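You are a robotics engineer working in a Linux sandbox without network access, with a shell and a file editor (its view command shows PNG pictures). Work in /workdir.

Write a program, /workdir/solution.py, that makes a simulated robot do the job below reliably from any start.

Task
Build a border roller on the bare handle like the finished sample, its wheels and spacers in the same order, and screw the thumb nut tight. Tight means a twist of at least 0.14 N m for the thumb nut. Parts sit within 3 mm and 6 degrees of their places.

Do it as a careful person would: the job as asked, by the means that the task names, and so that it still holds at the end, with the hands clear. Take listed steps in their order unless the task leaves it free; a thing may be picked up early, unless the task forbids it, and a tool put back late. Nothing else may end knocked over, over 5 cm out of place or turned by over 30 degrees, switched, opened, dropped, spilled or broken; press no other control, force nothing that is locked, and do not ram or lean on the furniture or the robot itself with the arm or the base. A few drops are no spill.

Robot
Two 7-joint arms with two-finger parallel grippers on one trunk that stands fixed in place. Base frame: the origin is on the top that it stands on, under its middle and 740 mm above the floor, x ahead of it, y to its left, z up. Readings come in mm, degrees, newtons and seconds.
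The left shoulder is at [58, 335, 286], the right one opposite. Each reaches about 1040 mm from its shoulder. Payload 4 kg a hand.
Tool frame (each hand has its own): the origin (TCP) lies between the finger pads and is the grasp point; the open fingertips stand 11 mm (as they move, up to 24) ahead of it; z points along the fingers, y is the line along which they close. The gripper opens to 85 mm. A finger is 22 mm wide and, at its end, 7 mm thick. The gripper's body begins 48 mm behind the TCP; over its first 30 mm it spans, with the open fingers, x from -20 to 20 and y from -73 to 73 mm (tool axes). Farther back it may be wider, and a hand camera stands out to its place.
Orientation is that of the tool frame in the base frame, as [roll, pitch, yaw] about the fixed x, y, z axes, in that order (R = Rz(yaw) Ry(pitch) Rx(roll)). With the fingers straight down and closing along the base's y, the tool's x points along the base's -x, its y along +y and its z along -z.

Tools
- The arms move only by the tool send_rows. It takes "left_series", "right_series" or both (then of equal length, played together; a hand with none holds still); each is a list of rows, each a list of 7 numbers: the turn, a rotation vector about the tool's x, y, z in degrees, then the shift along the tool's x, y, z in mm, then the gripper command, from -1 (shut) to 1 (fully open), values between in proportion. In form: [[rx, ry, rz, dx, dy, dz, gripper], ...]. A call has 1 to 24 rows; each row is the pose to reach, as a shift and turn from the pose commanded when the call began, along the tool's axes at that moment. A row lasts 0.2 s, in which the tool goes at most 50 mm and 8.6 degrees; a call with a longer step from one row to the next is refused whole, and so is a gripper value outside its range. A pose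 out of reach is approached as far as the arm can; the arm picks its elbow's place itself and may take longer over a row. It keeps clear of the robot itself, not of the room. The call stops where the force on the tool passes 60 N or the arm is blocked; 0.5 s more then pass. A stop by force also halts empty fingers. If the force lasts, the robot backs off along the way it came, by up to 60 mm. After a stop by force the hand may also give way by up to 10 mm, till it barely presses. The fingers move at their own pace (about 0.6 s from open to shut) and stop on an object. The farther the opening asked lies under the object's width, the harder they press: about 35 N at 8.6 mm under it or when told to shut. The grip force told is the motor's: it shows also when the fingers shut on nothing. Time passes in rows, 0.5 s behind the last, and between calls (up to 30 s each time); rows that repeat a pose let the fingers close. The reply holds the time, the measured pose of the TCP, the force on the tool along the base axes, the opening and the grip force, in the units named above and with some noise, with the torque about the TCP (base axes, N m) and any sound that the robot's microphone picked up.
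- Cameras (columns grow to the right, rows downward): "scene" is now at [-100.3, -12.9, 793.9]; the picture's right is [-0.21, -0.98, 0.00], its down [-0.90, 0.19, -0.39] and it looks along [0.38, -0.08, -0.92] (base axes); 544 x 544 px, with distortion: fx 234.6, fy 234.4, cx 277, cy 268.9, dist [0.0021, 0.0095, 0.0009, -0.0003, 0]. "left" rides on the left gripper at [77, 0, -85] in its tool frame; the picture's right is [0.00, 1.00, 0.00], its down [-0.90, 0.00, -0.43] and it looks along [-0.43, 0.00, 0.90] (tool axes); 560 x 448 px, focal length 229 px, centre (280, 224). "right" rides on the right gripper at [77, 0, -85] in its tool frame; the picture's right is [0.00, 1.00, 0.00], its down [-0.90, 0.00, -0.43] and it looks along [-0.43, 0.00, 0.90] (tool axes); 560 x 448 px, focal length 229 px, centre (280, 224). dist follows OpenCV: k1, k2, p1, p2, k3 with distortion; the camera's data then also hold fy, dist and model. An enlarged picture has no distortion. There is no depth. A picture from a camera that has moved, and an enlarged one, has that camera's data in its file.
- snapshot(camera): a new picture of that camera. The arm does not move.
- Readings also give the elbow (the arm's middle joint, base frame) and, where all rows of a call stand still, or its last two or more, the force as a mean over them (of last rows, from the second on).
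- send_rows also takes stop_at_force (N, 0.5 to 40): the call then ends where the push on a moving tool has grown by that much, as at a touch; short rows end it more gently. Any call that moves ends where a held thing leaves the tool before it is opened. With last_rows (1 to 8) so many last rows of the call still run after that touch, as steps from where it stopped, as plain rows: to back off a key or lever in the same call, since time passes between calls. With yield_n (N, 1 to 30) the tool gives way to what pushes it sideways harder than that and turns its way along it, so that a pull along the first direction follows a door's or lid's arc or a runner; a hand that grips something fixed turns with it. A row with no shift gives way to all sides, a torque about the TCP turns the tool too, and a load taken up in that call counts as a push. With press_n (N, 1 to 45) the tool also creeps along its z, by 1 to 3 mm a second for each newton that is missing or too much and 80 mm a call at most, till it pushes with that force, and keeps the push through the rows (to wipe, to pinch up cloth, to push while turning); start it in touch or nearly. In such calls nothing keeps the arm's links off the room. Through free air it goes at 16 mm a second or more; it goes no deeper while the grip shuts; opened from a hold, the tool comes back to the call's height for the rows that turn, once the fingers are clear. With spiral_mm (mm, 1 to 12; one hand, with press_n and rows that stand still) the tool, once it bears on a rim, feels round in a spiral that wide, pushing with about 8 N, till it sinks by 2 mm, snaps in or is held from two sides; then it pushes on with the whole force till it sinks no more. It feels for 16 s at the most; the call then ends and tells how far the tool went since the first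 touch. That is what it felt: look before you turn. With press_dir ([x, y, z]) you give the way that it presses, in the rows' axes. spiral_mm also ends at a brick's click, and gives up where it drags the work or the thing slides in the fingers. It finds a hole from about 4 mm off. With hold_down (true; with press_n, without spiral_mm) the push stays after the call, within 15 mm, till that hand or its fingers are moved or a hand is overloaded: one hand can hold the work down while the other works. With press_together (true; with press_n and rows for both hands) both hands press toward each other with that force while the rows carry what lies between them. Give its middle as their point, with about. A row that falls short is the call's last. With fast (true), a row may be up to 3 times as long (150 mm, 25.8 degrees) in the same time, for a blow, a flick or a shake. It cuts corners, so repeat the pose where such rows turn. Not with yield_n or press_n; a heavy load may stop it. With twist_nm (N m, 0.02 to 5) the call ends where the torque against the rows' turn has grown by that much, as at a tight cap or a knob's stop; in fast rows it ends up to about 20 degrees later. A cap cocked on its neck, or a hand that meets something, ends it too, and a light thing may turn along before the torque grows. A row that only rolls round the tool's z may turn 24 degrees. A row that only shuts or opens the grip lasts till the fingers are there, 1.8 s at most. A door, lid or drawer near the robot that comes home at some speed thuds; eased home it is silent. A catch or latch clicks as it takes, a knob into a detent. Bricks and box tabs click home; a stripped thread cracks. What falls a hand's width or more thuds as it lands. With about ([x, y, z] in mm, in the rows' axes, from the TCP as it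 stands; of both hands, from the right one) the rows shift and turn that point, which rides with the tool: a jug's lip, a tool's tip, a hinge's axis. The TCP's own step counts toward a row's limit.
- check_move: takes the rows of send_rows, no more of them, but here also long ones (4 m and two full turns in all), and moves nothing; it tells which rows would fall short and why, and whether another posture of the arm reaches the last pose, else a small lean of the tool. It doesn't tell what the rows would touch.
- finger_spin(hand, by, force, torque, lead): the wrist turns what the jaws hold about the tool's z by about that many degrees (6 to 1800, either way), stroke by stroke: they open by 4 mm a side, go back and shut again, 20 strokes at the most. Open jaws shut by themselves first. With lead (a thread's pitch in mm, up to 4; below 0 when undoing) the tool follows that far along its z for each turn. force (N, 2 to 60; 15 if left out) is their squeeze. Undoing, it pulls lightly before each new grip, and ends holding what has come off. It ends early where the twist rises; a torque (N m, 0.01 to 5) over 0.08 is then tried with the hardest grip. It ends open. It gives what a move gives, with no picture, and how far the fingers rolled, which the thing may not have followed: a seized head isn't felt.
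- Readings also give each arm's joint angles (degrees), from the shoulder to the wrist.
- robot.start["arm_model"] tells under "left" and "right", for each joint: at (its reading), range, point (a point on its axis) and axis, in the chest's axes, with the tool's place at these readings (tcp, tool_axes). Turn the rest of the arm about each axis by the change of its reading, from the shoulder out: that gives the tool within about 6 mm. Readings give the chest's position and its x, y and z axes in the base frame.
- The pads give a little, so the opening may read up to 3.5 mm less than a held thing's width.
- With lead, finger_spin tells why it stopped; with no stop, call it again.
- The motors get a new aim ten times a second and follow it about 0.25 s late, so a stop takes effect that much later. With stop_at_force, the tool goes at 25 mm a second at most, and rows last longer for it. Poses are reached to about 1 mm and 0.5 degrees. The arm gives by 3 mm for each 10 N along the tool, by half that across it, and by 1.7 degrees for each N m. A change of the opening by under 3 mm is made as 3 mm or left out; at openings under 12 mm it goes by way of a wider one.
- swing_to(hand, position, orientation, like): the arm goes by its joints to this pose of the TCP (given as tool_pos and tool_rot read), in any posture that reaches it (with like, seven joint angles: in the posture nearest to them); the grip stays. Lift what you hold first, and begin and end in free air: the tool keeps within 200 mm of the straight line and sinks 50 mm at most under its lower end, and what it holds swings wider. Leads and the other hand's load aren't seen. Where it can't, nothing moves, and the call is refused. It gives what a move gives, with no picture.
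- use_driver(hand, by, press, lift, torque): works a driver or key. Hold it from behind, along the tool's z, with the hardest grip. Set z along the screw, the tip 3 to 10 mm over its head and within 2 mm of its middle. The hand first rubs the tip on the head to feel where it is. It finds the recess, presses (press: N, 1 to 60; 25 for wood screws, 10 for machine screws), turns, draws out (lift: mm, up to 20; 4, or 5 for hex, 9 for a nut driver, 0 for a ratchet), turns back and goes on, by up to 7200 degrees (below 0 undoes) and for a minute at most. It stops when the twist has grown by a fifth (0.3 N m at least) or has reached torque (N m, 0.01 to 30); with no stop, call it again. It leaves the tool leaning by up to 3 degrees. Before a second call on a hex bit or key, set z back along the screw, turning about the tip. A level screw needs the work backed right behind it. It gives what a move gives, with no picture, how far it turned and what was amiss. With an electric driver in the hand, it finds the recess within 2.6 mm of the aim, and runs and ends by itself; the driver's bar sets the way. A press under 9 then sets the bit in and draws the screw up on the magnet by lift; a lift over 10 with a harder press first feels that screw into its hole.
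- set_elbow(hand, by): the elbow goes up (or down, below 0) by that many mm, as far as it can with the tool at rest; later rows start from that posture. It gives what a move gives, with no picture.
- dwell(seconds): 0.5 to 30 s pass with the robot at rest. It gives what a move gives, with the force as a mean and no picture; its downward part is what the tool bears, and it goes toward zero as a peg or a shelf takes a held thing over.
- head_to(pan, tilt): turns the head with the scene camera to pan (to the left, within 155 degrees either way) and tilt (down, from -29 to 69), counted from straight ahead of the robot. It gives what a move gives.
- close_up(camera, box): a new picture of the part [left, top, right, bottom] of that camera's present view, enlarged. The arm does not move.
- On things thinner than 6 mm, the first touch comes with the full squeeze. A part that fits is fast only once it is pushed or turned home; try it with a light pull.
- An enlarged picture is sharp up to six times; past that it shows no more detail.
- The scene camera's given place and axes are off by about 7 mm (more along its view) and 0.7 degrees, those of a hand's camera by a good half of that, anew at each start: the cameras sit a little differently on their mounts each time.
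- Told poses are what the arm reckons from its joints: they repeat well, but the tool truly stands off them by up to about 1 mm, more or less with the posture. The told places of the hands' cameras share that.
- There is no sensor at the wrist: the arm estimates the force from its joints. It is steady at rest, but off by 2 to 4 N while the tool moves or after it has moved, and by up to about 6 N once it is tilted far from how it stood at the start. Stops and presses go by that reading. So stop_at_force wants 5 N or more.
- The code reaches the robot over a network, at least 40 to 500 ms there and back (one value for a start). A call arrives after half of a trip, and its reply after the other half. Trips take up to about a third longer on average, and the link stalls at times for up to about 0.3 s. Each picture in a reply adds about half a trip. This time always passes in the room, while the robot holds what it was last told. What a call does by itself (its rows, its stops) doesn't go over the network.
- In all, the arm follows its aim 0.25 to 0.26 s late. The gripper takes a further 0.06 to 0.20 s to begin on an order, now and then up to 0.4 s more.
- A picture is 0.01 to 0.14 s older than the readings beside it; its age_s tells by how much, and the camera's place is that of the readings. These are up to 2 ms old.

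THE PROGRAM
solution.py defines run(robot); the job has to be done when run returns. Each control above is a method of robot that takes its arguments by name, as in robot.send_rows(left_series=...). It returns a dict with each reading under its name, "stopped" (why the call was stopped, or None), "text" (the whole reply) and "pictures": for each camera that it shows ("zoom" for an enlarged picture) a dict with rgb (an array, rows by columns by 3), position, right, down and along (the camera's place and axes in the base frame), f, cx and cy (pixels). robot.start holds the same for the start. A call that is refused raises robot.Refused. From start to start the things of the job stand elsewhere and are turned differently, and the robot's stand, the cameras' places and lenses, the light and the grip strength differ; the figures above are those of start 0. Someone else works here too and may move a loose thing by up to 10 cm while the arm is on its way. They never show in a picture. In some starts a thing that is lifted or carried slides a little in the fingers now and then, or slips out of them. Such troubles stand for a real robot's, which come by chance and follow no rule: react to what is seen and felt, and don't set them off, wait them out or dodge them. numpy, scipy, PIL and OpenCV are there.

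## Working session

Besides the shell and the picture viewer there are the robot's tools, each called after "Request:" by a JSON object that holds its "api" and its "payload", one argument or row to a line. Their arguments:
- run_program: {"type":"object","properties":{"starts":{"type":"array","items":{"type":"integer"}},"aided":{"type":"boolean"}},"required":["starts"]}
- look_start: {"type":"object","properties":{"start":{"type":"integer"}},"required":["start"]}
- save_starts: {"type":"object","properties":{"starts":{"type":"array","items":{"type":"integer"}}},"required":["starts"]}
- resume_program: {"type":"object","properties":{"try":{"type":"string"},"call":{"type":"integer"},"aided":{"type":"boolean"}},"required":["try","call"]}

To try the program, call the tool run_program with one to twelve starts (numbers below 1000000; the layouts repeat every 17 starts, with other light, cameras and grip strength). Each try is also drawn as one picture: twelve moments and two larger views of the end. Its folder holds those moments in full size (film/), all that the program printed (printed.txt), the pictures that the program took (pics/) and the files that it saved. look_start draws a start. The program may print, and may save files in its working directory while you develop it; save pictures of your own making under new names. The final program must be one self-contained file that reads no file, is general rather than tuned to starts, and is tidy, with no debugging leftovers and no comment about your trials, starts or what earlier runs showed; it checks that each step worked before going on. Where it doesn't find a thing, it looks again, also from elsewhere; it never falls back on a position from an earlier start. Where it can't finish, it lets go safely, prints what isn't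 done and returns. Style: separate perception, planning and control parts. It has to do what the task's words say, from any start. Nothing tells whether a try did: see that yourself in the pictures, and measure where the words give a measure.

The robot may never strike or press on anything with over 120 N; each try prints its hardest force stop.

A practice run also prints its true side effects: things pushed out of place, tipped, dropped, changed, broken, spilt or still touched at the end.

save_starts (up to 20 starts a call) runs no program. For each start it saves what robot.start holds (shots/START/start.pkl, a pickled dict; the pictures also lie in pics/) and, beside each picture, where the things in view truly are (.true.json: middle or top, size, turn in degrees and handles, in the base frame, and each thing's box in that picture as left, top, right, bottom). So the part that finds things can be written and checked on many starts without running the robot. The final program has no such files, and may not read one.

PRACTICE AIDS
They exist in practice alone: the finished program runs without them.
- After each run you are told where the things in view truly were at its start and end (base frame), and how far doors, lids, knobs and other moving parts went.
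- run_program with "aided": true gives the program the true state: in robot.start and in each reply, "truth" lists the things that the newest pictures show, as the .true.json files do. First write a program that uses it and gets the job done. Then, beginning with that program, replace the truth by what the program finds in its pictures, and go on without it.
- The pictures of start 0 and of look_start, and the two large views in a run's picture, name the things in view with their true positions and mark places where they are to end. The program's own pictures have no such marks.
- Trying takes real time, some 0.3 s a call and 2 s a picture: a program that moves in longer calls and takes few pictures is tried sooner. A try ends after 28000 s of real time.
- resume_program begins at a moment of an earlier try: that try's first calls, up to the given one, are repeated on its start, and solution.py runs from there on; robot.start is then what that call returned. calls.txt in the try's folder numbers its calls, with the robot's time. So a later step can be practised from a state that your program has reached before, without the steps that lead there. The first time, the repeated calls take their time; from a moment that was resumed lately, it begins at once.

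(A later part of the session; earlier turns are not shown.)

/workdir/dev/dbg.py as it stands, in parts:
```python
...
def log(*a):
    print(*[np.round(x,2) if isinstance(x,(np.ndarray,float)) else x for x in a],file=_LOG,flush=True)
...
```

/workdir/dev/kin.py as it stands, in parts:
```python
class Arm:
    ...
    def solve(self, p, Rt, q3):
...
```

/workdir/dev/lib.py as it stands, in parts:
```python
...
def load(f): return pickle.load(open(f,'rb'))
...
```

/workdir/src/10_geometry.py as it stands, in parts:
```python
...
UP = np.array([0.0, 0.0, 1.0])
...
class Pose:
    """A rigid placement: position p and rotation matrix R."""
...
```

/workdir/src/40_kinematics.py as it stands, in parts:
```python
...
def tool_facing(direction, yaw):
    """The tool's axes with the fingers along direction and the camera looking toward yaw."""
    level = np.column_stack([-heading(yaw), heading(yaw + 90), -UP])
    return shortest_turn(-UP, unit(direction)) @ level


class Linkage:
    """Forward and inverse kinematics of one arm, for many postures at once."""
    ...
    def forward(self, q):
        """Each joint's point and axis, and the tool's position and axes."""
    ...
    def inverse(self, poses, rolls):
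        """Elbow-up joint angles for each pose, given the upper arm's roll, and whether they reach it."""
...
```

View /workdir/dev/m.png

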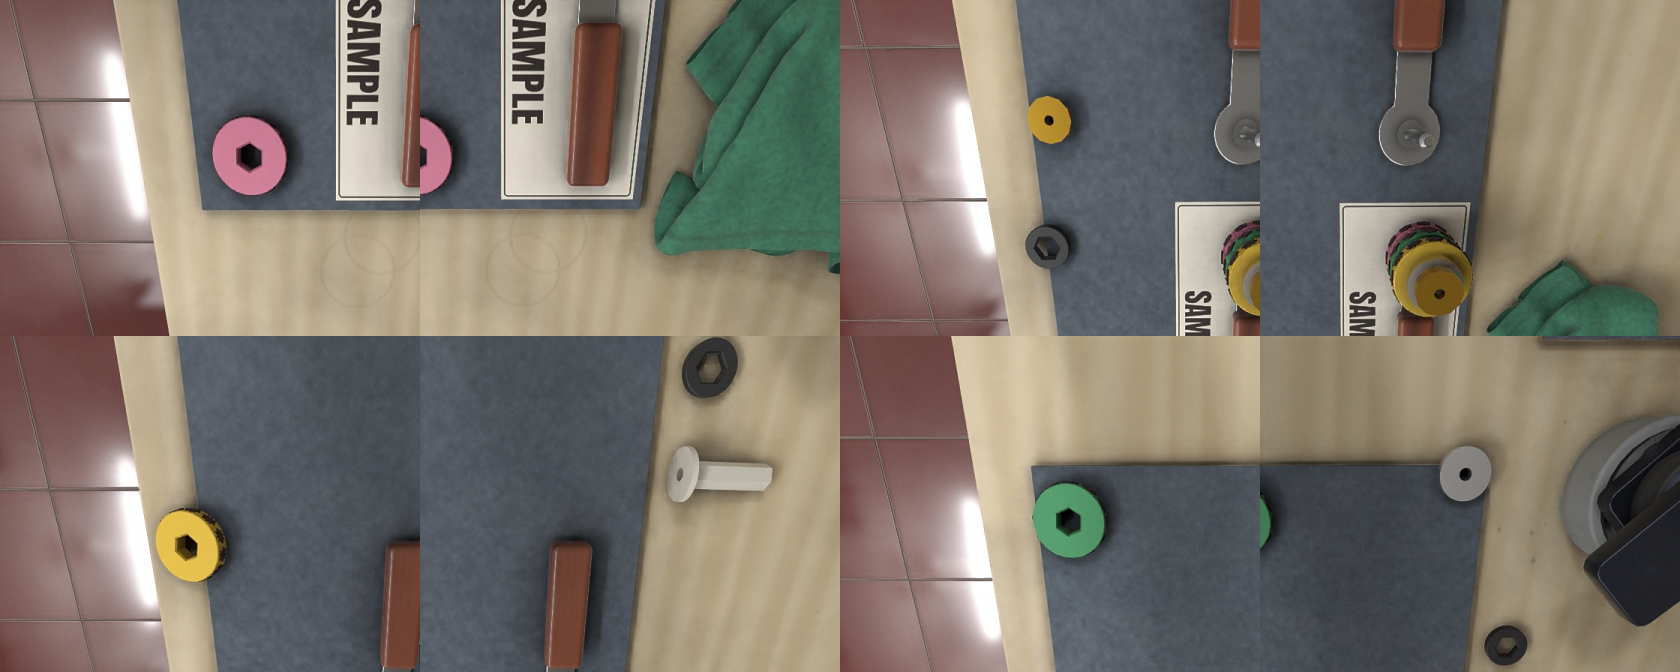

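Request:
{"api": "run_program", "payload": {
  "starts": [0,3,5,6,7,8,9,10,13,14,4,16],
  "aided": true
}}

```text
start 0: the program ran to its end; ended at 14 s after 18 calls; force stops 0; side effects: none; picture: runs/006_start0/film.png
truly, at the start (base frame, mm): roller handle middle [342.0, 28.0, 54.0], turned 132.0 degrees; roller core middle [139.0, 41.0, 32.0], turned 42.0 degrees; pink pattern wheel middle [545.0, 87.0, 15.0], turned 25.0 degrees; black spacer middle [97.0, -10.0, 5.0], turned -102.0 degrees; green pattern wheel middle [169.0, -161.0, 15.0], turned 41.0 degrees; black spacer middle [525.0, 177.0, 13.0], turned -109.0 degrees; yellow pattern wheel middle [192.0, -39.0, 15.0], turned 131.0 degrees; end collar middle [141.0, -227.0, 13.0], turned 80.0 degrees; thumb nut middle [428.0, 99.0, 15.0], turned -18.0 degrees; sample roller middle [452.0, 230.0, 56.0], turned 46.0 degrees; green t-shirt middle [381.0, 386.0, 23.0], its own corners (two of the hem, then the upper outer ends) [[458.0, 337.0, 2.0], [450.0, 429.0, 15.0], [404.0, 488.0, 11.0], [334.0, 290.0, 1.0]], the middle of its top edge [328.0, 485.0, 14.0], 24% lying open; lantern post middle [578.0, 507.0, 65.0], turned 45.0 degrees; roller parts board middle [339.0, 30.0, 4.0], turned 46.0 degrees; lantern post middle [539.0, 546.0, 65.0], turned 45.0 degrees; lantern post middle [617.0, 547.0, 65.0], turned 45.0 degrees; lantern post middle [578.0, 586.0, 65.0], turned 45.0 degrees
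truly, at the end (base frame, mm): roller handle middle [342.0, 28.0, 54.0], turned 132.0 degrees; roller core middle [139.0, 41.0, 32.0], turned 42.0 degrees; pink pattern wheel middle [545.0, 87.0, 15.0], turned 25.0 degrees; black spacer middle [97.0, -10.0, 5.0], turned -102.0 degrees; green pattern wheel middle [169.0, -161.0, 15.0], turned 41.0 degrees; black spacer middle [525.0, 177.0, 13.0], turned -109.0 degrees; yellow pattern wheel middle [192.0, -39.0, 15.0], turned 131.0 degrees; end collar middle [141.0, -227.0, 13.0], turned 80.0 degrees; thumb nut middle [428.0, 99.0, 15.0], turned -18.0 degrees; crescent type block middle [-90.0, -163.0, 20.0], turned 49.0 degrees; roller parts board middle [339.0, 30.0, 4.0], turned 46.0 degrees; letter a type block middle [-136.0, -117.0, 20.0], turned 42.0 degrees; letter a type block middle [-137.0, -209.0, 20.0], turned -143.0 degrees; letter m type block middle [-182.0, -164.0, 20.0], turned 48.0 degrees; letter b type block middle [-181.0, -72.0, 20.0], turned 39.0 degrees

start 3: the program ran to its end; ended at 13 s after 18 calls; force stops 0; side effects: none; picture: runs/006_start3/film.png
truly, at the start (base frame, mm): roller handle middle [283.0, 87.0, 54.0], turned 39.0 degrees; roller core middle [131.0, 29.0, 32.0], turned -115.0 degrees; pink pattern wheel middle [532.0, 106.0, 15.0], turned 137.0 degrees; black spacer middle [33.0, -186.0, 5.0], turned 41.0 degrees; green pattern wheel middle [170.0, -112.0, 15.0], turned 173.0 degrees; black spacer middle [546.0, 225.0, 13.0], turned 179.0 degrees; yellow pattern wheel middle [364.0, -83.0, 15.0], turned 31.0 degrees; end collar middle [109.0, -223.0, 9.0], turned -64.0 degrees; thumb nut middle [462.0, -7.0, 9.0], turned -98.0 degrees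; sample roller middle [450.0, 231.0, 56.0], turned 45.0 degrees; green t-shirt middle [381.0, 386.0, 23.0], its own corners (two of the hem, then the upper outer ends) [[458.0, 337.0, 2.0], [450.0, 429.0, 15.0], [404.0, 488.0, 11.0], [334.0, 290.0, 1.0]], the middle of its top edge [328.0, 485.0, 14.0], 24% lying open; lantern post middle [578.0, 507.0, 65.0], turned 45.0 degrees; roller parts board middle [336.0, 32.0, 4.0], turned 45.0 degrees; lantern post middle [539.0, 546.0, 65.0], turned 45.0 degrees; lantern post middle [617.0, 547.0, 65.0], turned 45.0 degrees; lantern post middle [578.0, 586.0, 65.0], turned 45.0 degrees
truly, at the end (base frame, mm): roller handle middle [283.0, 87.0, 54.0], turned 39.0 degrees; roller core middle [131.0, 29.0, 32.0], turned -115.0 degrees; pink pattern wheel middle [532.0, 106.0, 15.0], turned 137.0 degrees; black spacer middle [33.0, -186.0, 5.0], turned 41.0 degrees; green pattern wheel middle [170.0, -112.0, 15.0], turned 173.0 degrees; black spacer middle [546.0, 225.0, 13.0], turned 179.0 degrees; yellow pattern wheel middle [364.0, -83.0, 15.0], turned 31.0 degrees; end collar middle [109.0, -223.0, 9.0], turned -64.0 degrees; thumb nut middle [462.0, -7.0, 9.0], turned -98.0 degrees; crescent type block middle [-90.0, -163.0, 20.0], turned 49.0 degrees; roller parts board middle [336.0, 32.0, 4.0], turned 45.0 degrees; letter a type block middle [-136.0, -117.0, 20.0], turned 42.0 degrees; letter a type block middle [-137.0, -209.0, 20.0], turned -143.0 degrees; letter m type block middle [-182.0, -164.0, 20.0], turned 48.0 degrees; letter b type block middle [-181.0, -72.0, 20.0], turned 39.0 degrees; type board middle [-182.0, -118.0, 4.0], turned 45.0 degrees

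start 5: the program ran to its end; ended at 12 s after 18 calls; force stops 0; side effects: none; picture: runs/006_start5/film.png
truly, at the start (base frame, mm): roller handle middle [260.0, 84.0, 54.0], turned -15.0 degrees; roller core middle [210.0, -61.0, 40.0], turned -1.0 degrees; pink pattern wheel middle [491.0, 177.0, 15.0], turned 130.0 degrees; black spacer middle [165.0, -112.0, 13.0], turned -108.0 degrees; green pattern wheel middle [153.0, -218.0, 15.0], turned -76.0 degrees; black spacer middle [590.0, 215.0, 13.0], turned -126.0 degrees; yellow pattern wheel middle [280.0, -98.0, 15.0], turned 133.0 degrees; end collar middle [97.0, -1.0, 5.0], turned 12.0 degrees; thumb nut middle [358.0, -117.0, 7.0], turned 42.0 degrees; sample roller middle [450.0, 231.0, 56.0], turned 45.0 degrees; green t-shirt middle [381.0, 386.0, 23.0], its own corners (two of the hem, then the upper outer ends) [[458.0, 337.0, 2.0], [450.0, 429.0, 15.0], [404.0, 488.0, 11.0], [334.0, 290.0, 1.0]], the middle of its top edge [328.0, 485.0, 14.0], 24% lying open; lantern post middle [578.0, 507.0, 65.0], turned 45.0 degrees; roller parts board middle [336.0, 32.0, 4.0], turned 45.0 degrees; lantern post middle [539.0, 546.0, 65.0], turned 45.0 degrees; lantern post middle [617.0, 547.0, 65.0], turned 45.0 degrees; lantern post middle [578.0, 586.0, 65.0], turned 45.0 degrees
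truly, at the end (base frame, mm): roller handle middle [260.0, 84.0, 54.0], turned -15.0 degrees; roller core middle [210.0, -61.0, 40.0], turned -1.0 degrees; pink pattern wheel middle [491.0, 177.0, 15.0], turned 130.0 degrees; black spacer middle [165.0, -112.0, 13.0], turned -108.0 degrees; green pattern wheel middle [153.0, -218.0, 15.0], turned -76.0 degrees; black spacer middle [590.0, 215.0, 13.0], turned -126.0 degrees; yellow pattern wheel middle [280.0, -98.0, 15.0], turned 133.0 degrees; end collar middle [97.0, -1.0, 5.0], turned 12.0 degrees; thumb nut middle [358.0, -117.0, 7.0], turned 42.0 degrees; crescent type block middle [-90.0, -163.0, 20.0], turned 49.0 degrees; roller parts board middle [336.0, 32.0, 4.0], turned 45.0 degrees; letter a type block middle [-136.0, -117.0, 20.0], turned 42.0 degrees; letter a type block middle [-137.0, -209.0, 20.0], turned -143.0 degrees; letter m type block middle [-182.0, -164.0, 20.0], turned 48.0 degrees; type board middle [-182.0, -118.0, 4.0], turned 45.0 degrees

start 6: the program crashed; ended at 3 s after 2 calls; force stops 0; side effects: none; picture: runs/006_start6/film.png
truly, at the start (base frame, mm): roller handle middle [317.0, 107.0, 54.0], turned -147.0 degrees; roller core middle [367.0, 39.0, 40.0], turned 118.0 degrees; pink pattern wheel middle [582.0, 258.0, 15.0], turned -137.0 degrees; black spacer middle [134.0, -28.0, 13.0], turned -98.0 degrees; green pattern wheel middle [243.0, -163.0, 15.0], turned -122.0 degrees; black spacer middle [592.0, 159.0, 13.0], turned -32.0 degrees; yellow pattern wheel middle [172.0, 89.0, 7.0], turned 67.0 degrees; end collar middle [123.0, -200.0, 5.0], turned 147.0 degrees; thumb nut middle [448.0, 88.0, 15.0], turned -148.0 degrees; sample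 roller middle [486.0, 267.0, 56.0], turned 45.0 degrees; green t-shirt middle [416.0, 421.0, 23.0], its own corners (two of the hem, then the upper outer ends) [[493.0, 372.0, 2.0], [485.0, 464.0, 15.0], [439.0, 523.0, 11.0], [369.0, 325.0, 1.0]], the middle of its top edge [364.0, 520.0, 14.0], 24% lying open; roller parts board middle [371.0, 67.0, 4.0], turned 45.0 degrees; lantern post middle [613.0, 542.0, 65.0], turned 45.0 degrees; lantern post middle [574.0, 581.0, 65.0], turned 45.0 degrees; lantern post middle [653.0, 582.0, 65.0], turned 45.0 degrees; lantern post middle [614.0, 621.0, 65.0], turned 45.0 degrees
truly, at the end (base frame, mm): roller handle middle [317.0, 107.0, 54.0], turned -147.0 degrees; roller core middle [367.0, 39.0, 40.0], turned 118.0 degrees; pink pattern wheel middle [582.0, 258.0, 15.0], turned -137.0 degrees; black spacer middle [134.0, -28.0, 13.0], turned -98.0 degrees; green pattern wheel middle [243.0, -163.0, 15.0], turned -122.0 degrees; black spacer middle [592.0, 159.0, 13.0], turned -32.0 degrees; yellow pattern wheel middle [172.0, 89.0, 7.0], turned 67.0 degrees; end collar middle [123.0, -200.0, 5.0], turned 147.0 degrees; thumb nut middle [448.0, 88.0, 15.0], turned -148.0 degrees; sample roller middle [486.0, 267.0, 56.0], turned 45.0 degrees; green t-shirt middle [416.0, 421.0, 23.0], its own corners (two of the hem, then the upper outer ends) [[493.0, 372.0, 2.0], [485.0, 464.0, 15.0], [439.0, 523.0, 11.0], [369.0, 325.0, 1.0]], the middle of its top edge [364.0, 520.0, 14.0], 24% lying open; lantern post middle [613.0, 542.0, 65.0], turned 45.0 degrees; lantern post middle [574.0, 581.0, 65.0], turned 45.0 degrees; roller parts board middle [371.0, 67.0, 4.0], turned 45.0 degrees; lantern post middle [653.0,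 582.0, 65.0], turned 45.0 degrees; lantern post middle [614.0, 621.0, 65.0], turned 45.0 degrees
Traceback (most recent call last):
  File "solution.py", line 722, in run
    L.travel(Pose(c+heading(B['yaw'])*35+UP*300,tool_facing(-UP,B['yaw'])))
    ~~~~~~~~^^^^^^^^^^^^^^^^^^^^^^^^^^^^^^^^^^^^^^^^^^^^^^^^^^^^^^^^^^^^^^^
  File "solution.py", line 668, in travel
    raise Trouble(f'the {self.name} hand cannot reach {np.round(goal.p)}')
<run_path>.Trouble: the left hand cannot reach [608. 304. 300.]

start 7: the program ran to its end; ended at 16 s after 18 calls; force stops 0; side effects: none; picture: runs/006_start7/film.png
truly, at the start (base frame, mm): roller handle middle [303.0, 58.0, 54.0], turned 139.0 degrees; roller core middle [423.0, -4.0, 40.0], turned 171.0 degrees; pink pattern wheel middle [502.0, 113.0, 15.0], turned 45.0 degrees; black spacer middle [145.0, -6.0, 11.0], turned -132.0 degrees; green pattern wheel middle [189.0, -226.0, 14.0], turned -179.0 degrees; black spacer middle [603.0, 148.0, 12.0], turned 180.0 degrees; yellow pattern wheel middle [237.0, 12.0, 15.0], turned -2.0 degrees; end collar middle [201.0, -92.0, 13.0], turned -76.0 degrees; thumb nut middle [407.0, 81.0, 15.0], turned 150.0 degrees; sample roller middle [486.0, 267.0, 56.0], turned 45.0 degrees; roller parts board middle [371.0, 67.0, 4.0], turned 45.0 degrees; green t-shirt middle [416.0, 422.0, 23.0], its own corners (two of the hem, then the upper outer ends) [[493.0, 373.0, 2.0], [485.0, 464.0, 15.0], [439.0, 523.0, 11.0], [369.0, 325.0, 1.0]], the middle of its top edge [364.0, 521.0, 14.0], 24% lying open
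truly, at the end (base frame, mm): roller handle middle [303.0, 58.0, 54.0], turned 139.0 degrees; roller core middle [423.0, -4.0, 40.0], turned 171.0 degrees; pink pattern wheel middle [502.0, 113.0, 15.0], turned 45.0 degrees; black spacer middle [145.0, -6.0, 11.0], turned -132.0 degrees; green pattern wheel middle [189.0, -226.0, 14.0], turned -179.0 degrees; black spacer middle [603.0, 148.0, 12.0], turned 180.0 degrees; yellow pattern wheel middle [237.0, 12.0, 15.0], turned -2.0 degrees; end collar middle [201.0, -92.0, 13.0], turned -76.0 degrees; thumb nut middle [407.0, 81.0, 15.0], turned 150.0 degrees; crescent type block middle [-55.0, -127.0, 20.0], turned 49.0 degrees; roller parts board middle [371.0, 67.0, 4.0], turned 45.0 degrees; letter a type block middle [-100.0, -82.0, 20.0], turned 42.0 degrees; letter a type block middle [-102.0, -174.0, 20.0], turned -143.0 degrees; letter m type block middle [-147.0, -129.0, 20.0], turned 48.0 degrees; letter b type block middle [-146.0, -37.0, 20.0], turned 39.0 degrees; type board middle [-146.0, -83.0, 4.0], turned 45.0 degrees

start 8: the program ran to its end; ended at 13 s after 18 calls; force stops 0; side effects: none; picture: runs/006_start8/film.png
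truly, at the start (base frame, mm): roller handle middle [217.0, 79.0, 53.0], turned 155.0 degrees; roller core middle [407.0, -7.0, 40.0], turned 87.0 degrees; pink pattern wheel middle [509.0, 120.0, 15.0], turned -70.0 degrees; black spacer middle [212.0, -43.0, 13.0], turned 22.0 degrees; green pattern wheel middle [122.0, -9.0, 12.0], turned -126.0 degrees; black spacer middle [609.0, 215.0, 13.0], turned 131.0 degrees; yellow pattern wheel middle [287.0, -125.0, 15.0], turned -35.0 degrees; end collar middle [131.0, -125.0, 13.0], turned -88.0 degrees; thumb nut middle [635.0, 164.0, 15.0], turned 115.0 degrees; sample roller middle [489.0, 253.0, 56.0], turned 43.0 degrees; roller parts board middle [367.0, 58.0, 4.0], turned 43.0 degrees; green t-shirt middle [416.0, 422.0, 23.0], its own corners (two of the hem, then the upper outer ends) [[493.0, 373.0, 2.0], [485.0, 464.0, 15.0], [439.0, 523.0, 11.0], [369.0, 325.0, 1.0]], the middle of its top edge [364.0, 521.0, 14.0], 24% lying open; lantern post middle [613.0, 542.0, 65.0], turned 45.0 degrees; lantern post middle [574.0, 581.0, 65.0], turned 45.0 degrees; lantern post middle [653.0, 582.0, 65.0], turned 45.0 degrees; lantern post middle [614.0, 621.0, 65.0], turned 45.0 degrees
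truly, at the end (base frame, mm): roller handle middle [217.0, 79.0, 53.0], turned 155.0 degrees; roller core middle [407.0, -7.0, 40.0], turned 87.0 degrees; pink pattern wheel middle [509.0, 120.0, 15.0], turned -70.0 degrees; black spacer middle [212.0, -43.0, 13.0], turned 22.0 degrees; green pattern wheel middle [122.0, -9.0, 12.0], turned -126.0 degrees; black spacer middle [609.0, 215.0, 13.0], turned 131.0 degrees; yellow pattern wheel middle [287.0, -125.0, 15.0], turned -35.0 degrees; end collar middle [131.0, -125.0, 13.0], turned -88.0 degrees; thumb nut middle [635.0, 164.0, 15.0], turned 115.0 degrees; crescent type block middle [-55.0, -127.0, 20.0], turned 49.0 degrees; letter a type block middle [-100.0, -82.0, 20.0], turned 42.0 degrees; letter a type block middle [-102.0, -174.0, 20.0], turned -143.0 degrees; roller parts board middle [367.0, 58.0, 4.0], turned 43.0 degrees; letter m type block middle [-147.0, -129.0, 20.0], turned 48.0 degrees; letter b type block middle [-146.0, -37.0, 20.0], turned 39.0 degrees; type board middle [-146.0, -83.0, 4.0], turned 45.0 degrees

start 9: the program ran to its end; ended at 11 s after 18 calls; force stops 0; side effects: none; picture: runs/006_start9/film.png
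truly, at the start (base frame, mm): roller handle middle [213.0, 138.0, 51.0], turned -44.0 degrees; roller core middle [242.0, -3.0, 40.0], turned -140.0 degrees; pink pattern wheel middle [638.0, 200.0, 15.0], turned -155.0 degrees; black spacer middle [187.0, -172.0, 13.0], turned 172.0 degrees; green pattern wheel middle [67.0, -149.0, 7.0], turned -55.0 degrees; black spacer middle [478.0, 140.0, 13.0], turned 108.0 degrees; yellow pattern wheel middle [341.0, -18.0, 15.0], turned -15.0 degrees; end collar middle [267.0, -84.0, 13.0], turned 55.0 degrees; thumb nut middle [509.0, 46.0, 11.0], turned -73.0 degrees; sample roller middle [486.0, 267.0, 56.0], turned 45.0 degrees; green t-shirt middle [416.0, 422.0, 23.0], its own corners (two of the hem, then the upper outer ends) [[493.0, 373.0, 2.0], [485.0, 464.0, 15.0], [439.0, 523.0, 11.0], [369.0, 325.0, 1.0]], the middle of its top edge [364.0, 521.0, 14.0], 24% lying open; roller parts board middle [371.0, 67.0, 4.0], turned 45.0 degrees; lantern post middle [613.0, 542.0, 65.0], turned 45.0 degrees; lantern post middle [574.0, 581.0, 65.0], turned 45.0 degrees; lantern post middle [653.0, 582.0, 65.0], turned 45.0 degrees; lantern post middle [614.0, 621.0, 65.0], turned 45.0 degrees
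truly, at the end (base frame, mm): roller handle middle [213.0, 138.0, 51.0], turned -44.0 degrees; roller core middle [242.0, -3.0, 40.0], turned -140.0 degrees; pink pattern wheel middle [638.0, 200.0, 15.0], turned -155.0 degrees; black spacer middle [187.0, -172.0, 13.0], turned 172.0 degrees; green pattern wheel middle [67.0, -149.0, 7.0], turned -55.0 degrees; black spacer middle [478.0, 140.0, 13.0], turned 108.0 degrees; yellow pattern wheel middle [341.0, -18.0, 15.0], turned -15.0 degrees; end collar middle [267.0, -84.0, 13.0], turned 55.0 degrees; thumb nut middle [509.0, 46.0, 11.0], turned -73.0 degrees; crescent type block middle [-55.0, -127.0, 20.0], turned 49.0 degrees; roller parts board middle [371.0, 67.0, 4.0], turned 45.0 degrees; letter a type block middle [-100.0, -82.0, 20.0], turned 42.0 degrees; letter a type block middle [-102.0, -174.0, 20.0], turned -143.0 degrees; letter m type block middle [-147.0, -129.0, 20.0], turned 48.0 degrees; letter b type block middle [-146.0, -37.0, 20.0], turned 39.0 degrees; type board middle [-146.0, -83.0, 4.0], turned 45.0 degrees

start 10: the program ran to its end; ended at 17 s after 18 calls; force stops 0; side effects: none; picture: runs/006_start10/film.png
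truly, at the start (base frame, mm): roller handle middle [222.0, 106.0, 52.0], turned -24.0 degrees; roller core middle [117.0, 21.0, 32.0], turned -88.0 degrees; pink pattern wheel middle [467.0, 78.0, 15.0], turned 45.0 degrees; black spacer middle [145.0, -74.0, 13.0], turned 45.0 degrees; green pattern wheel middle [177.0, -146.0, 15.0], turned -62.0 degrees; black spacer middle [548.0, 129.0, 13.0], turned -117.0 degrees; yellow pattern wheel middle [363.0, -49.0, 15.0], turned 85.0 degrees; end collar middle [95.0, -207.0, 10.0], turned -110.0 degrees; thumb nut middle [375.0, 39.0, 15.0], turned 162.0 degrees; sample roller middle [450.0, 231.0, 56.0], turned 45.0 degrees; roller parts board middle [336.0, 32.0, 4.0], turned 45.0 degrees; green t-shirt middle [381.0, 386.0, 23.0], its own corners (two of the hem, then the upper outer ends) [[458.0, 337.0, 2.0], [450.0, 428.0, 15.0], [404.0, 487.0, 11.0], [334.0, 290.0, 1.0]], the middle of its top edge [329.0, 485.0, 14.0], 24% lying open
truly, at the end (base frame, mm): roller handle middle [222.0, 106.0, 52.0], turned -24.0 degrees; roller core middle [117.0, 21.0, 32.0], turned -88.0 degrees; pink pattern wheel middle [467.0, 78.0, 15.0], turned 45.0 degrees; black spacer middle [145.0, -74.0, 13.0], turned 45.0 degrees; green pattern wheel middle [177.0, -146.0, 15.0], turned -62.0 degrees; black spacer middle [548.0, 129.0, 13.0], turned -117.0 degrees; yellow pattern wheel middle [363.0, -49.0, 15.0], turned 85.0 degrees; end collar middle [95.0, -207.0, 10.0], turned -110.0 degrees; thumb nut middle [375.0, 39.0, 15.0], turned 162.0 degrees; crescent type block middle [-91.0, -163.0, 20.0], turned 49.0 degrees; roller parts board middle [336.0, 32.0, 4.0], turned 45.0 degrees; letter a type block middle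 [-136.0, -117.0, 20.0], turned 42.0 degrees; letter a type block middle [-137.0, -209.0, 20.0], turned -143.0 degrees; letter m type block middle [-182.0, -164.0, 20.0], turned 48.0 degrees; letter b type block middle [-181.0, -72.0, 20.0], turned 39.0 degrees; type board middle [-182.0, -118.0, 4.0], turned 45.0 degrees

start 13: the program ran to its end; ended at 12 s after 18 calls; force stops 0; side effects: none; picture: runs/006_start13/film.png
truly, at the start (base frame, mm): roller handle middle [342.0, 123.0, 54.0], turned 45.0 degrees; roller core middle [157.0, 67.0, 13.0], turned 62.0 degrees; pink pattern wheel middle [552.0, 119.0, 15.0], turned -3.0 degrees; black spacer middle [187.0, -69.0, 13.0], turned 159.0 degrees; green pattern wheel middle [181.0, -222.0, 13.0], turned -73.0 degrees; black spacer middle [585.0, 255.0, 13.0], turned 148.0 degrees; yellow pattern wheel middle [308.0, -20.0, 15.0], turned -100.0 degrees; end collar middle [139.0, -141.0, 13.0], turned -94.0 degrees; thumb nut middle [465.0, 35.0, 15.0], turned -43.0 degrees; sample roller middle [486.0, 267.0, 56.0], turned 45.0 degrees; green t-shirt middle [416.0, 422.0, 23.0], its own corners (two of the hem, then the upper outer ends) [[493.0, 373.0, 2.0], [485.0, 464.0, 15.0], [439.0, 523.0, 11.0], [369.0, 325.0, 1.0]], the middle of its top edge [364.0, 521.0, 14.0], 24% lying open; roller parts board middle [371.0, 67.0, 4.0], turned 45.0 degrees; lantern post middle [613.0, 542.0, 65.0], turned 45.0 degrees; lantern post middle [574.0, 581.0, 65.0], turned 45.0 degrees
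truly, at the end (base frame, mm): roller handle middle [342.0, 123.0, 54.0], turned 45.0 degrees; roller core middle [157.0, 67.0, 13.0], turned 62.0 degrees; pink pattern wheel middle [552.0, 119.0, 15.0], turned -3.0 degrees; black spacer middle [187.0, -69.0, 13.0], turned 159.0 degrees; green pattern wheel middle [181.0, -222.0, 13.0], turned -73.0 degrees; black spacer middle [585.0, 255.0, 13.0], turned 148.0 degrees; yellow pattern wheel middle [308.0, -20.0, 15.0], turned -100.0 degrees; end collar middle [139.0, -141.0, 13.0], turned -94.0 degrees; thumb nut middle [465.0, 35.0, 15.0], turned -43.0 degrees; crescent type block middle [-55.0, -127.0, 20.0], turned 49.0 degrees; roller parts board middle [371.0, 67.0, 4.0], turned 45.0 degrees; letter a type block middle [-100.0, -82.0, 20.0], turned 42.0 degrees; letter a type block middle [-102.0, -174.0, 20.0], turned -143.0 degrees; letter m type block middle [-147.0, -129.0, 20.0], turned 48.0 degrees; letter b type block middle [-146.0, -37.0, 20.0], turned 39.0 degrees; type board middle [-146.0, -83.0, 4.0], turned 45.0 degrees

start 14: the program ran to its end; ended at 16 s after 18 calls; force stops 0; side effects: none; picture: runs/006_start14/film.png
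truly, at the start (base frame, mm): roller handle middle [231.0, 115.0, 52.0], turned 126.0 degrees; roller core middle [177.0, 52.0, 36.0], turned -10.0 degrees; pink pattern wheel middle [502.0, 113.0, 15.0], turned 45.0 degrees; black spacer middle [275.0, -81.0, 13.0], turned 112.0 degrees; green pattern wheel middle [148.0, -215.0, 7.0], turned -140.0 degrees; black spacer middle [594.0, 194.0, 13.0], turned 105.0 degrees; yellow pattern wheel middle [344.0, 0.0, 15.0], turned -125.0 degrees; end collar middle [109.0, 5.0, 5.0], turned -166.0 degrees; thumb nut middle [484.0, 34.0, 15.0], turned -11.0 degrees; sample roller middle [486.0, 267.0, 56.0], turned 45.0 degrees; green t-shirt middle [416.0, 422.0, 23.0], its own corners (two of the hem, then the upper outer ends) [[493.0, 373.0, 2.0], [485.0, 464.0, 15.0], [439.0, 523.0, 11.0], [369.0, 325.0, 1.0]], the middle of its top edge [364.0, 521.0, 14.0], 24% lying open; roller parts board middle [371.0, 67.0, 4.0], turned 45.0 degrees; lantern post middle [613.0, 542.0, 65.0], turned 45.0 degrees; lantern post middle [574.0, 581.0, 65.0], turned 45.0 degrees; lantern post middle [653.0, 582.0, 65.0], turned 45.0 degrees; lantern post middle [614.0, 621.0, 65.0], turned 45.0 degrees
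truly, at the end (base frame, mm): roller handle middle [231.0, 115.0, 52.0], turned 126.0 degrees; roller core middle [177.0, 52.0, 36.0], turned -10.0 degrees; pink pattern wheel middle [502.0, 113.0, 15.0], turned 45.0 degrees; black spacer middle [275.0, -81.0, 13.0], turned 112.0 degrees; green pattern wheel middle [148.0, -215.0, 7.0], turned -140.0 degrees; black spacer middle [594.0, 194.0, 13.0], turned 105.0 degrees; yellow pattern wheel middle [344.0, 0.0, 15.0], turned -125.0 degrees; end collar middle [109.0, 5.0, 5.0], turned -166.0 degrees; thumb nut middle [484.0, 34.0, 15.0], turned -11.0 degrees; crescent type block middle [-55.0, -127.0, 20.0], turned 49.0 degrees; roller parts board middle [371.0, 67.0, 4.0], turned 45.0 degrees; letter a type block middle [-100.0, -82.0, 20.0], turned 42.0 degrees; letter a type block middle [-102.0, -174.0, 20.0], turned -143.0 degrees; letter m type block middle [-147.0, -129.0, 20.0], turned 48.0 degrees; letter b type block middle [-146.0, -37.0, 20.0], turned 39.0 degrees; type board middle [-146.0, -83.0, 4.0], turned 45.0 degrees

start 4: the program ran to its end; ended at 20 s after 18 calls; force stops 0; side effects: none; picture: runs/006_start4/film.png
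truly, at the start (base frame, mm): roller handle middle [361.0, 64.0, 54.0], turned -145.0 degrees; roller core middle [198.0, 34.0, 40.0], turned 110.0 degrees; pink pattern wheel middle [535.0, 88.0, 15.0], turned -173.0 degrees; black spacer middle [147.0, 7.0, 9.0], turned 132.0 degrees; green pattern wheel middle [211.0, -148.0, 15.0], turned 24.0 degrees; black spacer middle [597.0, 151.0, 13.0], turned 148.0 degrees; yellow pattern wheel middle [392.0, -56.0, 15.0], turned -57.0 degrees; end collar middle [100.0, -124.0, 13.0], turned 138.0 degrees; thumb nut middle [442.0, 53.0, 15.0], turned -135.0 degrees; sample roller middle [486.0, 267.0, 56.0], turned 45.0 degrees; roller parts board middle [371.0, 67.0, 4.0], turned 45.0 degrees; green t-shirt middle [416.0, 422.0, 23.0], its own corners (two of the hem, then the upper outer ends) [[493.0, 373.0, 2.0], [485.0, 464.0, 15.0], [439.0, 523.0, 11.0], [369.0, 325.0, 1.0]], the middle of its top edge [364.0, 521.0, 14.0], 24% lying open; lantern post middle [613.0, 542.0, 65.0], turned 45.0 degrees; lantern post middle [574.0, 581.0, 65.0], turned 45.0 degrees; lantern post middle [653.0, 582.0, 65.0], turned 45.0 degrees
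truly, at the end (base frame, mm): roller handle middle [361.0, 64.0, 54.0], turned -145.0 degrees; roller core middle [198.0, 34.0, 40.0], turned 110.0 degrees; pink pattern wheel middle [535.0, 88.0, 15.0], turned -173.0 degrees; black spacer middle [147.0, 7.0, 9.0], turned 132.0 degrees; green pattern wheel middle [211.0, -148.0, 15.0], turned 24.0 degrees; black spacer middle [597.0, 151.0, 13.0], turned 148.0 degrees; yellow pattern wheel middle [392.0, -56.0, 15.0], turned -57.0 degrees; end collar middle [100.0, -124.0, 13.0], turned 138.0 degrees; thumb nut middle [442.0, 53.0, 15.0], turned -135.0 degrees; crescent type block middle [-55.0, -127.0, 20.0], turned 49.0 degrees; roller parts board middle [371.0, 67.0, 4.0], turned 45.0 degrees; letter a type block middle [-100.0, -82.0, 20.0], turned 42.0 degrees; letter a type block middle [-102.0, -174.0, 20.0], turned -143.0 degrees; letter m type block middle [-147.0, -129.0, 20.0], turned 48.0 degrees; type board middle [-146.0, -83.0, 4.0], turned 45.0 degrees

start 16: the program ran to its end; ended at 16 s after 18 calls; force stops 0; side effects: none; picture: runs/006_start16/film.png
truly, at the start (base frame, mm): roller handle middle [395.0, 123.0, 54.0], turned -17.0 degrees; roller core middle [366.0, 8.0, 40.0], turned -159.0 degrees; pink pattern wheel middle [605.0, 231.0, 15.0], turned 133.0 degrees; black spacer middle [178.0, -68.0, 13.0], turned 31.0 degrees; green pattern wheel middle [269.0, -124.0, 15.0], turned 54.0 degrees; black spacer middle [530.0, 127.0, 13.0], turned -139.0 degrees; yellow pattern wheel middle [273.0, -13.0, 15.0], turned 5.0 degrees; end collar middle [175.0, 14.0, 13.0], turned -157.0 degrees; thumb nut middle [454.0, 16.0, 15.0], turned 132.0 degrees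; sample roller middle [486.0, 267.0, 56.0], turned 45.0 degrees; green t-shirt middle [416.0, 422.0, 23.0], its own corners (two of the hem, then the upper outer ends) [[493.0, 373.0, 2.0], [485.0, 464.0, 15.0], [439.0, 523.0, 11.0], [369.0, 325.0, 1.0]], the middle of its top edge [364.0, 521.0, 14.0], 24% lying open; roller parts board middle [371.0, 67.0, 4.0], turned 45.0 degrees; lantern post middle [613.0, 542.0, 65.0], turned 45.0 degrees; lantern post middle [574.0, 581.0, 65.0], turned 45.0 degrees; lantern post middle [653.0, 582.0, 65.0], turned 45.0 degrees; lantern post middle [614.0, 621.0, 65.0], turned 45.0 degrees
truly, at the end (base frame, mm): roller handle middle [395.0, 123.0, 54.0], turned -17.0 degrees; roller core middle [366.0, 8.0, 40.0], turned -159.0 degrees; pink pattern wheel middle [605.0, 231.0, 15.0], turned 133.0 degrees; black spacer middle [178.0, -68.0, 13.0], turned 31.0 degrees; green pattern wheel middle [269.0, -124.0, 15.0], turned 54.0 degrees; black spacer middle [530.0, 127.0, 13.0], turned -139.0 degrees; yellow pattern wheel middle [273.0, -13.0, 15.0], turned 5.0 degrees; end collar middle [175.0, 14.0, 13.0], turned -157.0 degrees; thumb nut middle [454.0, 16.0, 15.0], turned 132.0 degrees; crescent type block middle [-55.0, -127.0, 20.0], turned 49.0 degrees; roller parts board middle [371.0, 67.0, 4.0], turned 45.0 degrees; letter a type block middle [-100.0, -82.0, 20.0], turned 42.0 degrees; letter a type block middle [-102.0, -174.0, 20.0], turned -143.0 degrees; letter m type block middle [-147.0, -129.0, 20.0], turned 48.0 degrees; type board middle [-146.0, -83.0, 4.0], turned 45.0 degrees
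```

```bash
cd /workdir; cat > dev/t7.py <<'E'
exec(open('/workdir/dev/lib.py').read())
import re,ast
st=load('shots/6/start.pkl'); A=Linkage(st,'left'); print(np.degrees(A.rest))
g=Pose([608,304,300],tool_facing(-UP,45))
print([ (np.degrees(q),ok) for q,ok in zip(*A.inverse([g]*3,np.radians([-60,-30,15])))])
def follow(A,q,path):
    q=np.radians(q)[None].copy()
    for pose in path:
        for _ in range(2):
            P,ax,tcp,R=A.forward(q)
            e=np.hstack([(pose.p-tcp)/300,Rotation.from_matrix(pose.R@R.transpose(0,2,1)).as_rotvec()])
            J=np.concatenate([np.cross(ax,tcp[:,None]-P)/300,ax],2)
            q+=(J@np.linalg.solve(J.transpose(0,2,1)@J+1e-4*np.eye(6),e[...,None]))[...,0]
    return np.degrees(q[0])
for s in [0,3,9,14]:
    st=load(f'shots/{s}/start.pkl')
    q={h:np.array(st[h+'_joint angles']) for h in('left','right')}
    for l in open(f'runs/006_start{s}/log.txt'):
        m=re.search(r'(send_rows|swing_to) (\w+) .*?(\[.*?\]) (\[.*?\]).* q (\[.*?\])',l)
        if not m: continue
        h=m[2]; A=Linkage(st,h); p,r,q1=map(ast.literal_eval,m.groups()[2:])
        _,_,t,R=A.forward(np.radians(q[h])); a=Pose(t[0],R[0]); b=Pose(p,Rotation.from_euler('xyz',r,degrees=True).as_matrix())
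        w=Rotation.from_matrix(b.R@a.R.T).as_rotvec()
        path=[Pose(a.p+k*(b.p-a.p),Rotation.from_rotvec(k*w).as_matrix()@a.R) for k in np.linspace(0,1,15)]
        if m[1]=='send_rows': print(h,q[h].round(),'->',q1,follow(A,q[h],path).round())
        q[h]=np.array(q1,float)
E
python3 dev/t7.py
```

```text
[131.67 -42.33  80.34  89.28  42.04  96.97 131.6 ]
[(array([-152.66,  -69.03,  -60.  ,   59.27,  -85.12,  125.74,  174.18]), np.True_), (array([-163.03,  -80.23,  -30.  ,   59.82, -119.8 ,  145.39,  167.6 ]), np.True_), (array([175.31, -84.36,  15.  ,  60.96, 145.93, 152.64, 110.21]), np.True_)]
right [ -4.  17. -40.  82.  11.  85. 144.] -> [-38, 7, -16, 100, 2, 72, 142] [-39.   7. -17. 100.   2.  73. 141.]
left [-21.  32. -57.  87.  27.  76. 141.] -> [-16, 35, -43, 68, 23, 85, 111] [-16.  35. -43.  68.  23.  86. 111.]
left [-16.  35. -43.  68.  23.  85. 111.] -> [-3, 23, -47, 87, 17, 78, 89] [ -4.  23. -47.  87.  17.  78.  89.]
left [ -3.  23. -47.  87.  17.  78.  89.] -> [22, 22, -49, 88, 17, 77, 61] [ 22.  22. -49.  88.  18.  77.  61.]
left [ 22.  22. -49.  88.  17.  77.  61.] -> [54, 33, -45, 72, 23, 84, 37] [ 54.  33. -46.  72.  24.  84.  37.]
right [-26.  35. -66.  86.  32.  80. 138.] -> [-73, 14, -61, 100, 13, 74, 130] [-74.  15. -62.  99.  13.  74. 129.]
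left [-18.  28. -48.  85.  21.  77. 147.] -> [-12, 33, -35, 68, 18, 84, 115] [-12.  33. -35.  68.  19.  85. 115.]
left [-12.  33. -35.  68.  18.  84. 115.] -> [1, 21, -39, 88, 13, 76, 94] [  1.  21. -39.  87.  13.  77.  93.]
left [  1.  21. -39.  88.  13.  76.  94.] -> [25, 20, -43, 89, 14, 76, 65] [ 25.  20. -43.  89.  14.  76.  65.]
left [ 25.  20. -43.  89.  14.  76.  65.] -> [56, 31, -42, 73, 20, 83, 39] [ 56.  31. -42.  73.  21.  83.  39.]
right [ 11.  23. -30.  81.  12.  79. 139.] -> [-29, 7, -5, 101, 0, 72, 143] [-29.   7.  -5. 101.   0.  72. 143.]
left [-36.  22. -56.  95.  19.  74. 156.] -> [-15, 39, -38, 59, 22, 88, 118] [-15.  39. -38.  59.  23.  88. 118.]
left [-15.  39. -38.  59.  22.  88. 118.] -> [-6, 24, -42, 84, 16, 78, 98] [ -6.  24. -43.  84.  17.  78.  97.]
left [ -6.  24. -42.  84.  16.  78.  98.] -> [16, 20, -46, 90, 15, 76, 71] [ 16.  20. -46.  90.  15.  76.  71.]
left [ 16.  20. -46.  90.  15.  76.  71.] -> [47, 28, -45, 79, 20, 81, 43] [ 47.  28. -45.  79.  20.  81.  43.]
right [ 18.  10. -22.  89.   4.  82. 140.] -> [-17, 7, 8, 101, -1, 73, 146] [-17.   7.   9. 101.  -1.  73. 146.]
left [-22.  29. -52.  91.  24.  72. 146.] -> [-14, 39, -36, 59, 22, 88, 118] [-14.  39. -37.  59.  22.  88. 118.]
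left [-14.  39. -36.  59.  22.  88. 118.] -> [-5, 23, -41, 84, 16, 78, 98] [ -5.  24. -41.  84.  16.  78.  98.]
left [ -5.  23. -41.  84.  16.  78.  98.] -> [17, 20, -45, 90, 14, 76, 72] [ 17.  20. -45.  90.  14.  76.  71.]
left [ 17.  20. -45.  90.  14.  76.  72.] -> [47, 28, -44, 79, 20, 80, 44] [ 47.  28. -45.  79.  20.  80.  44.]
```

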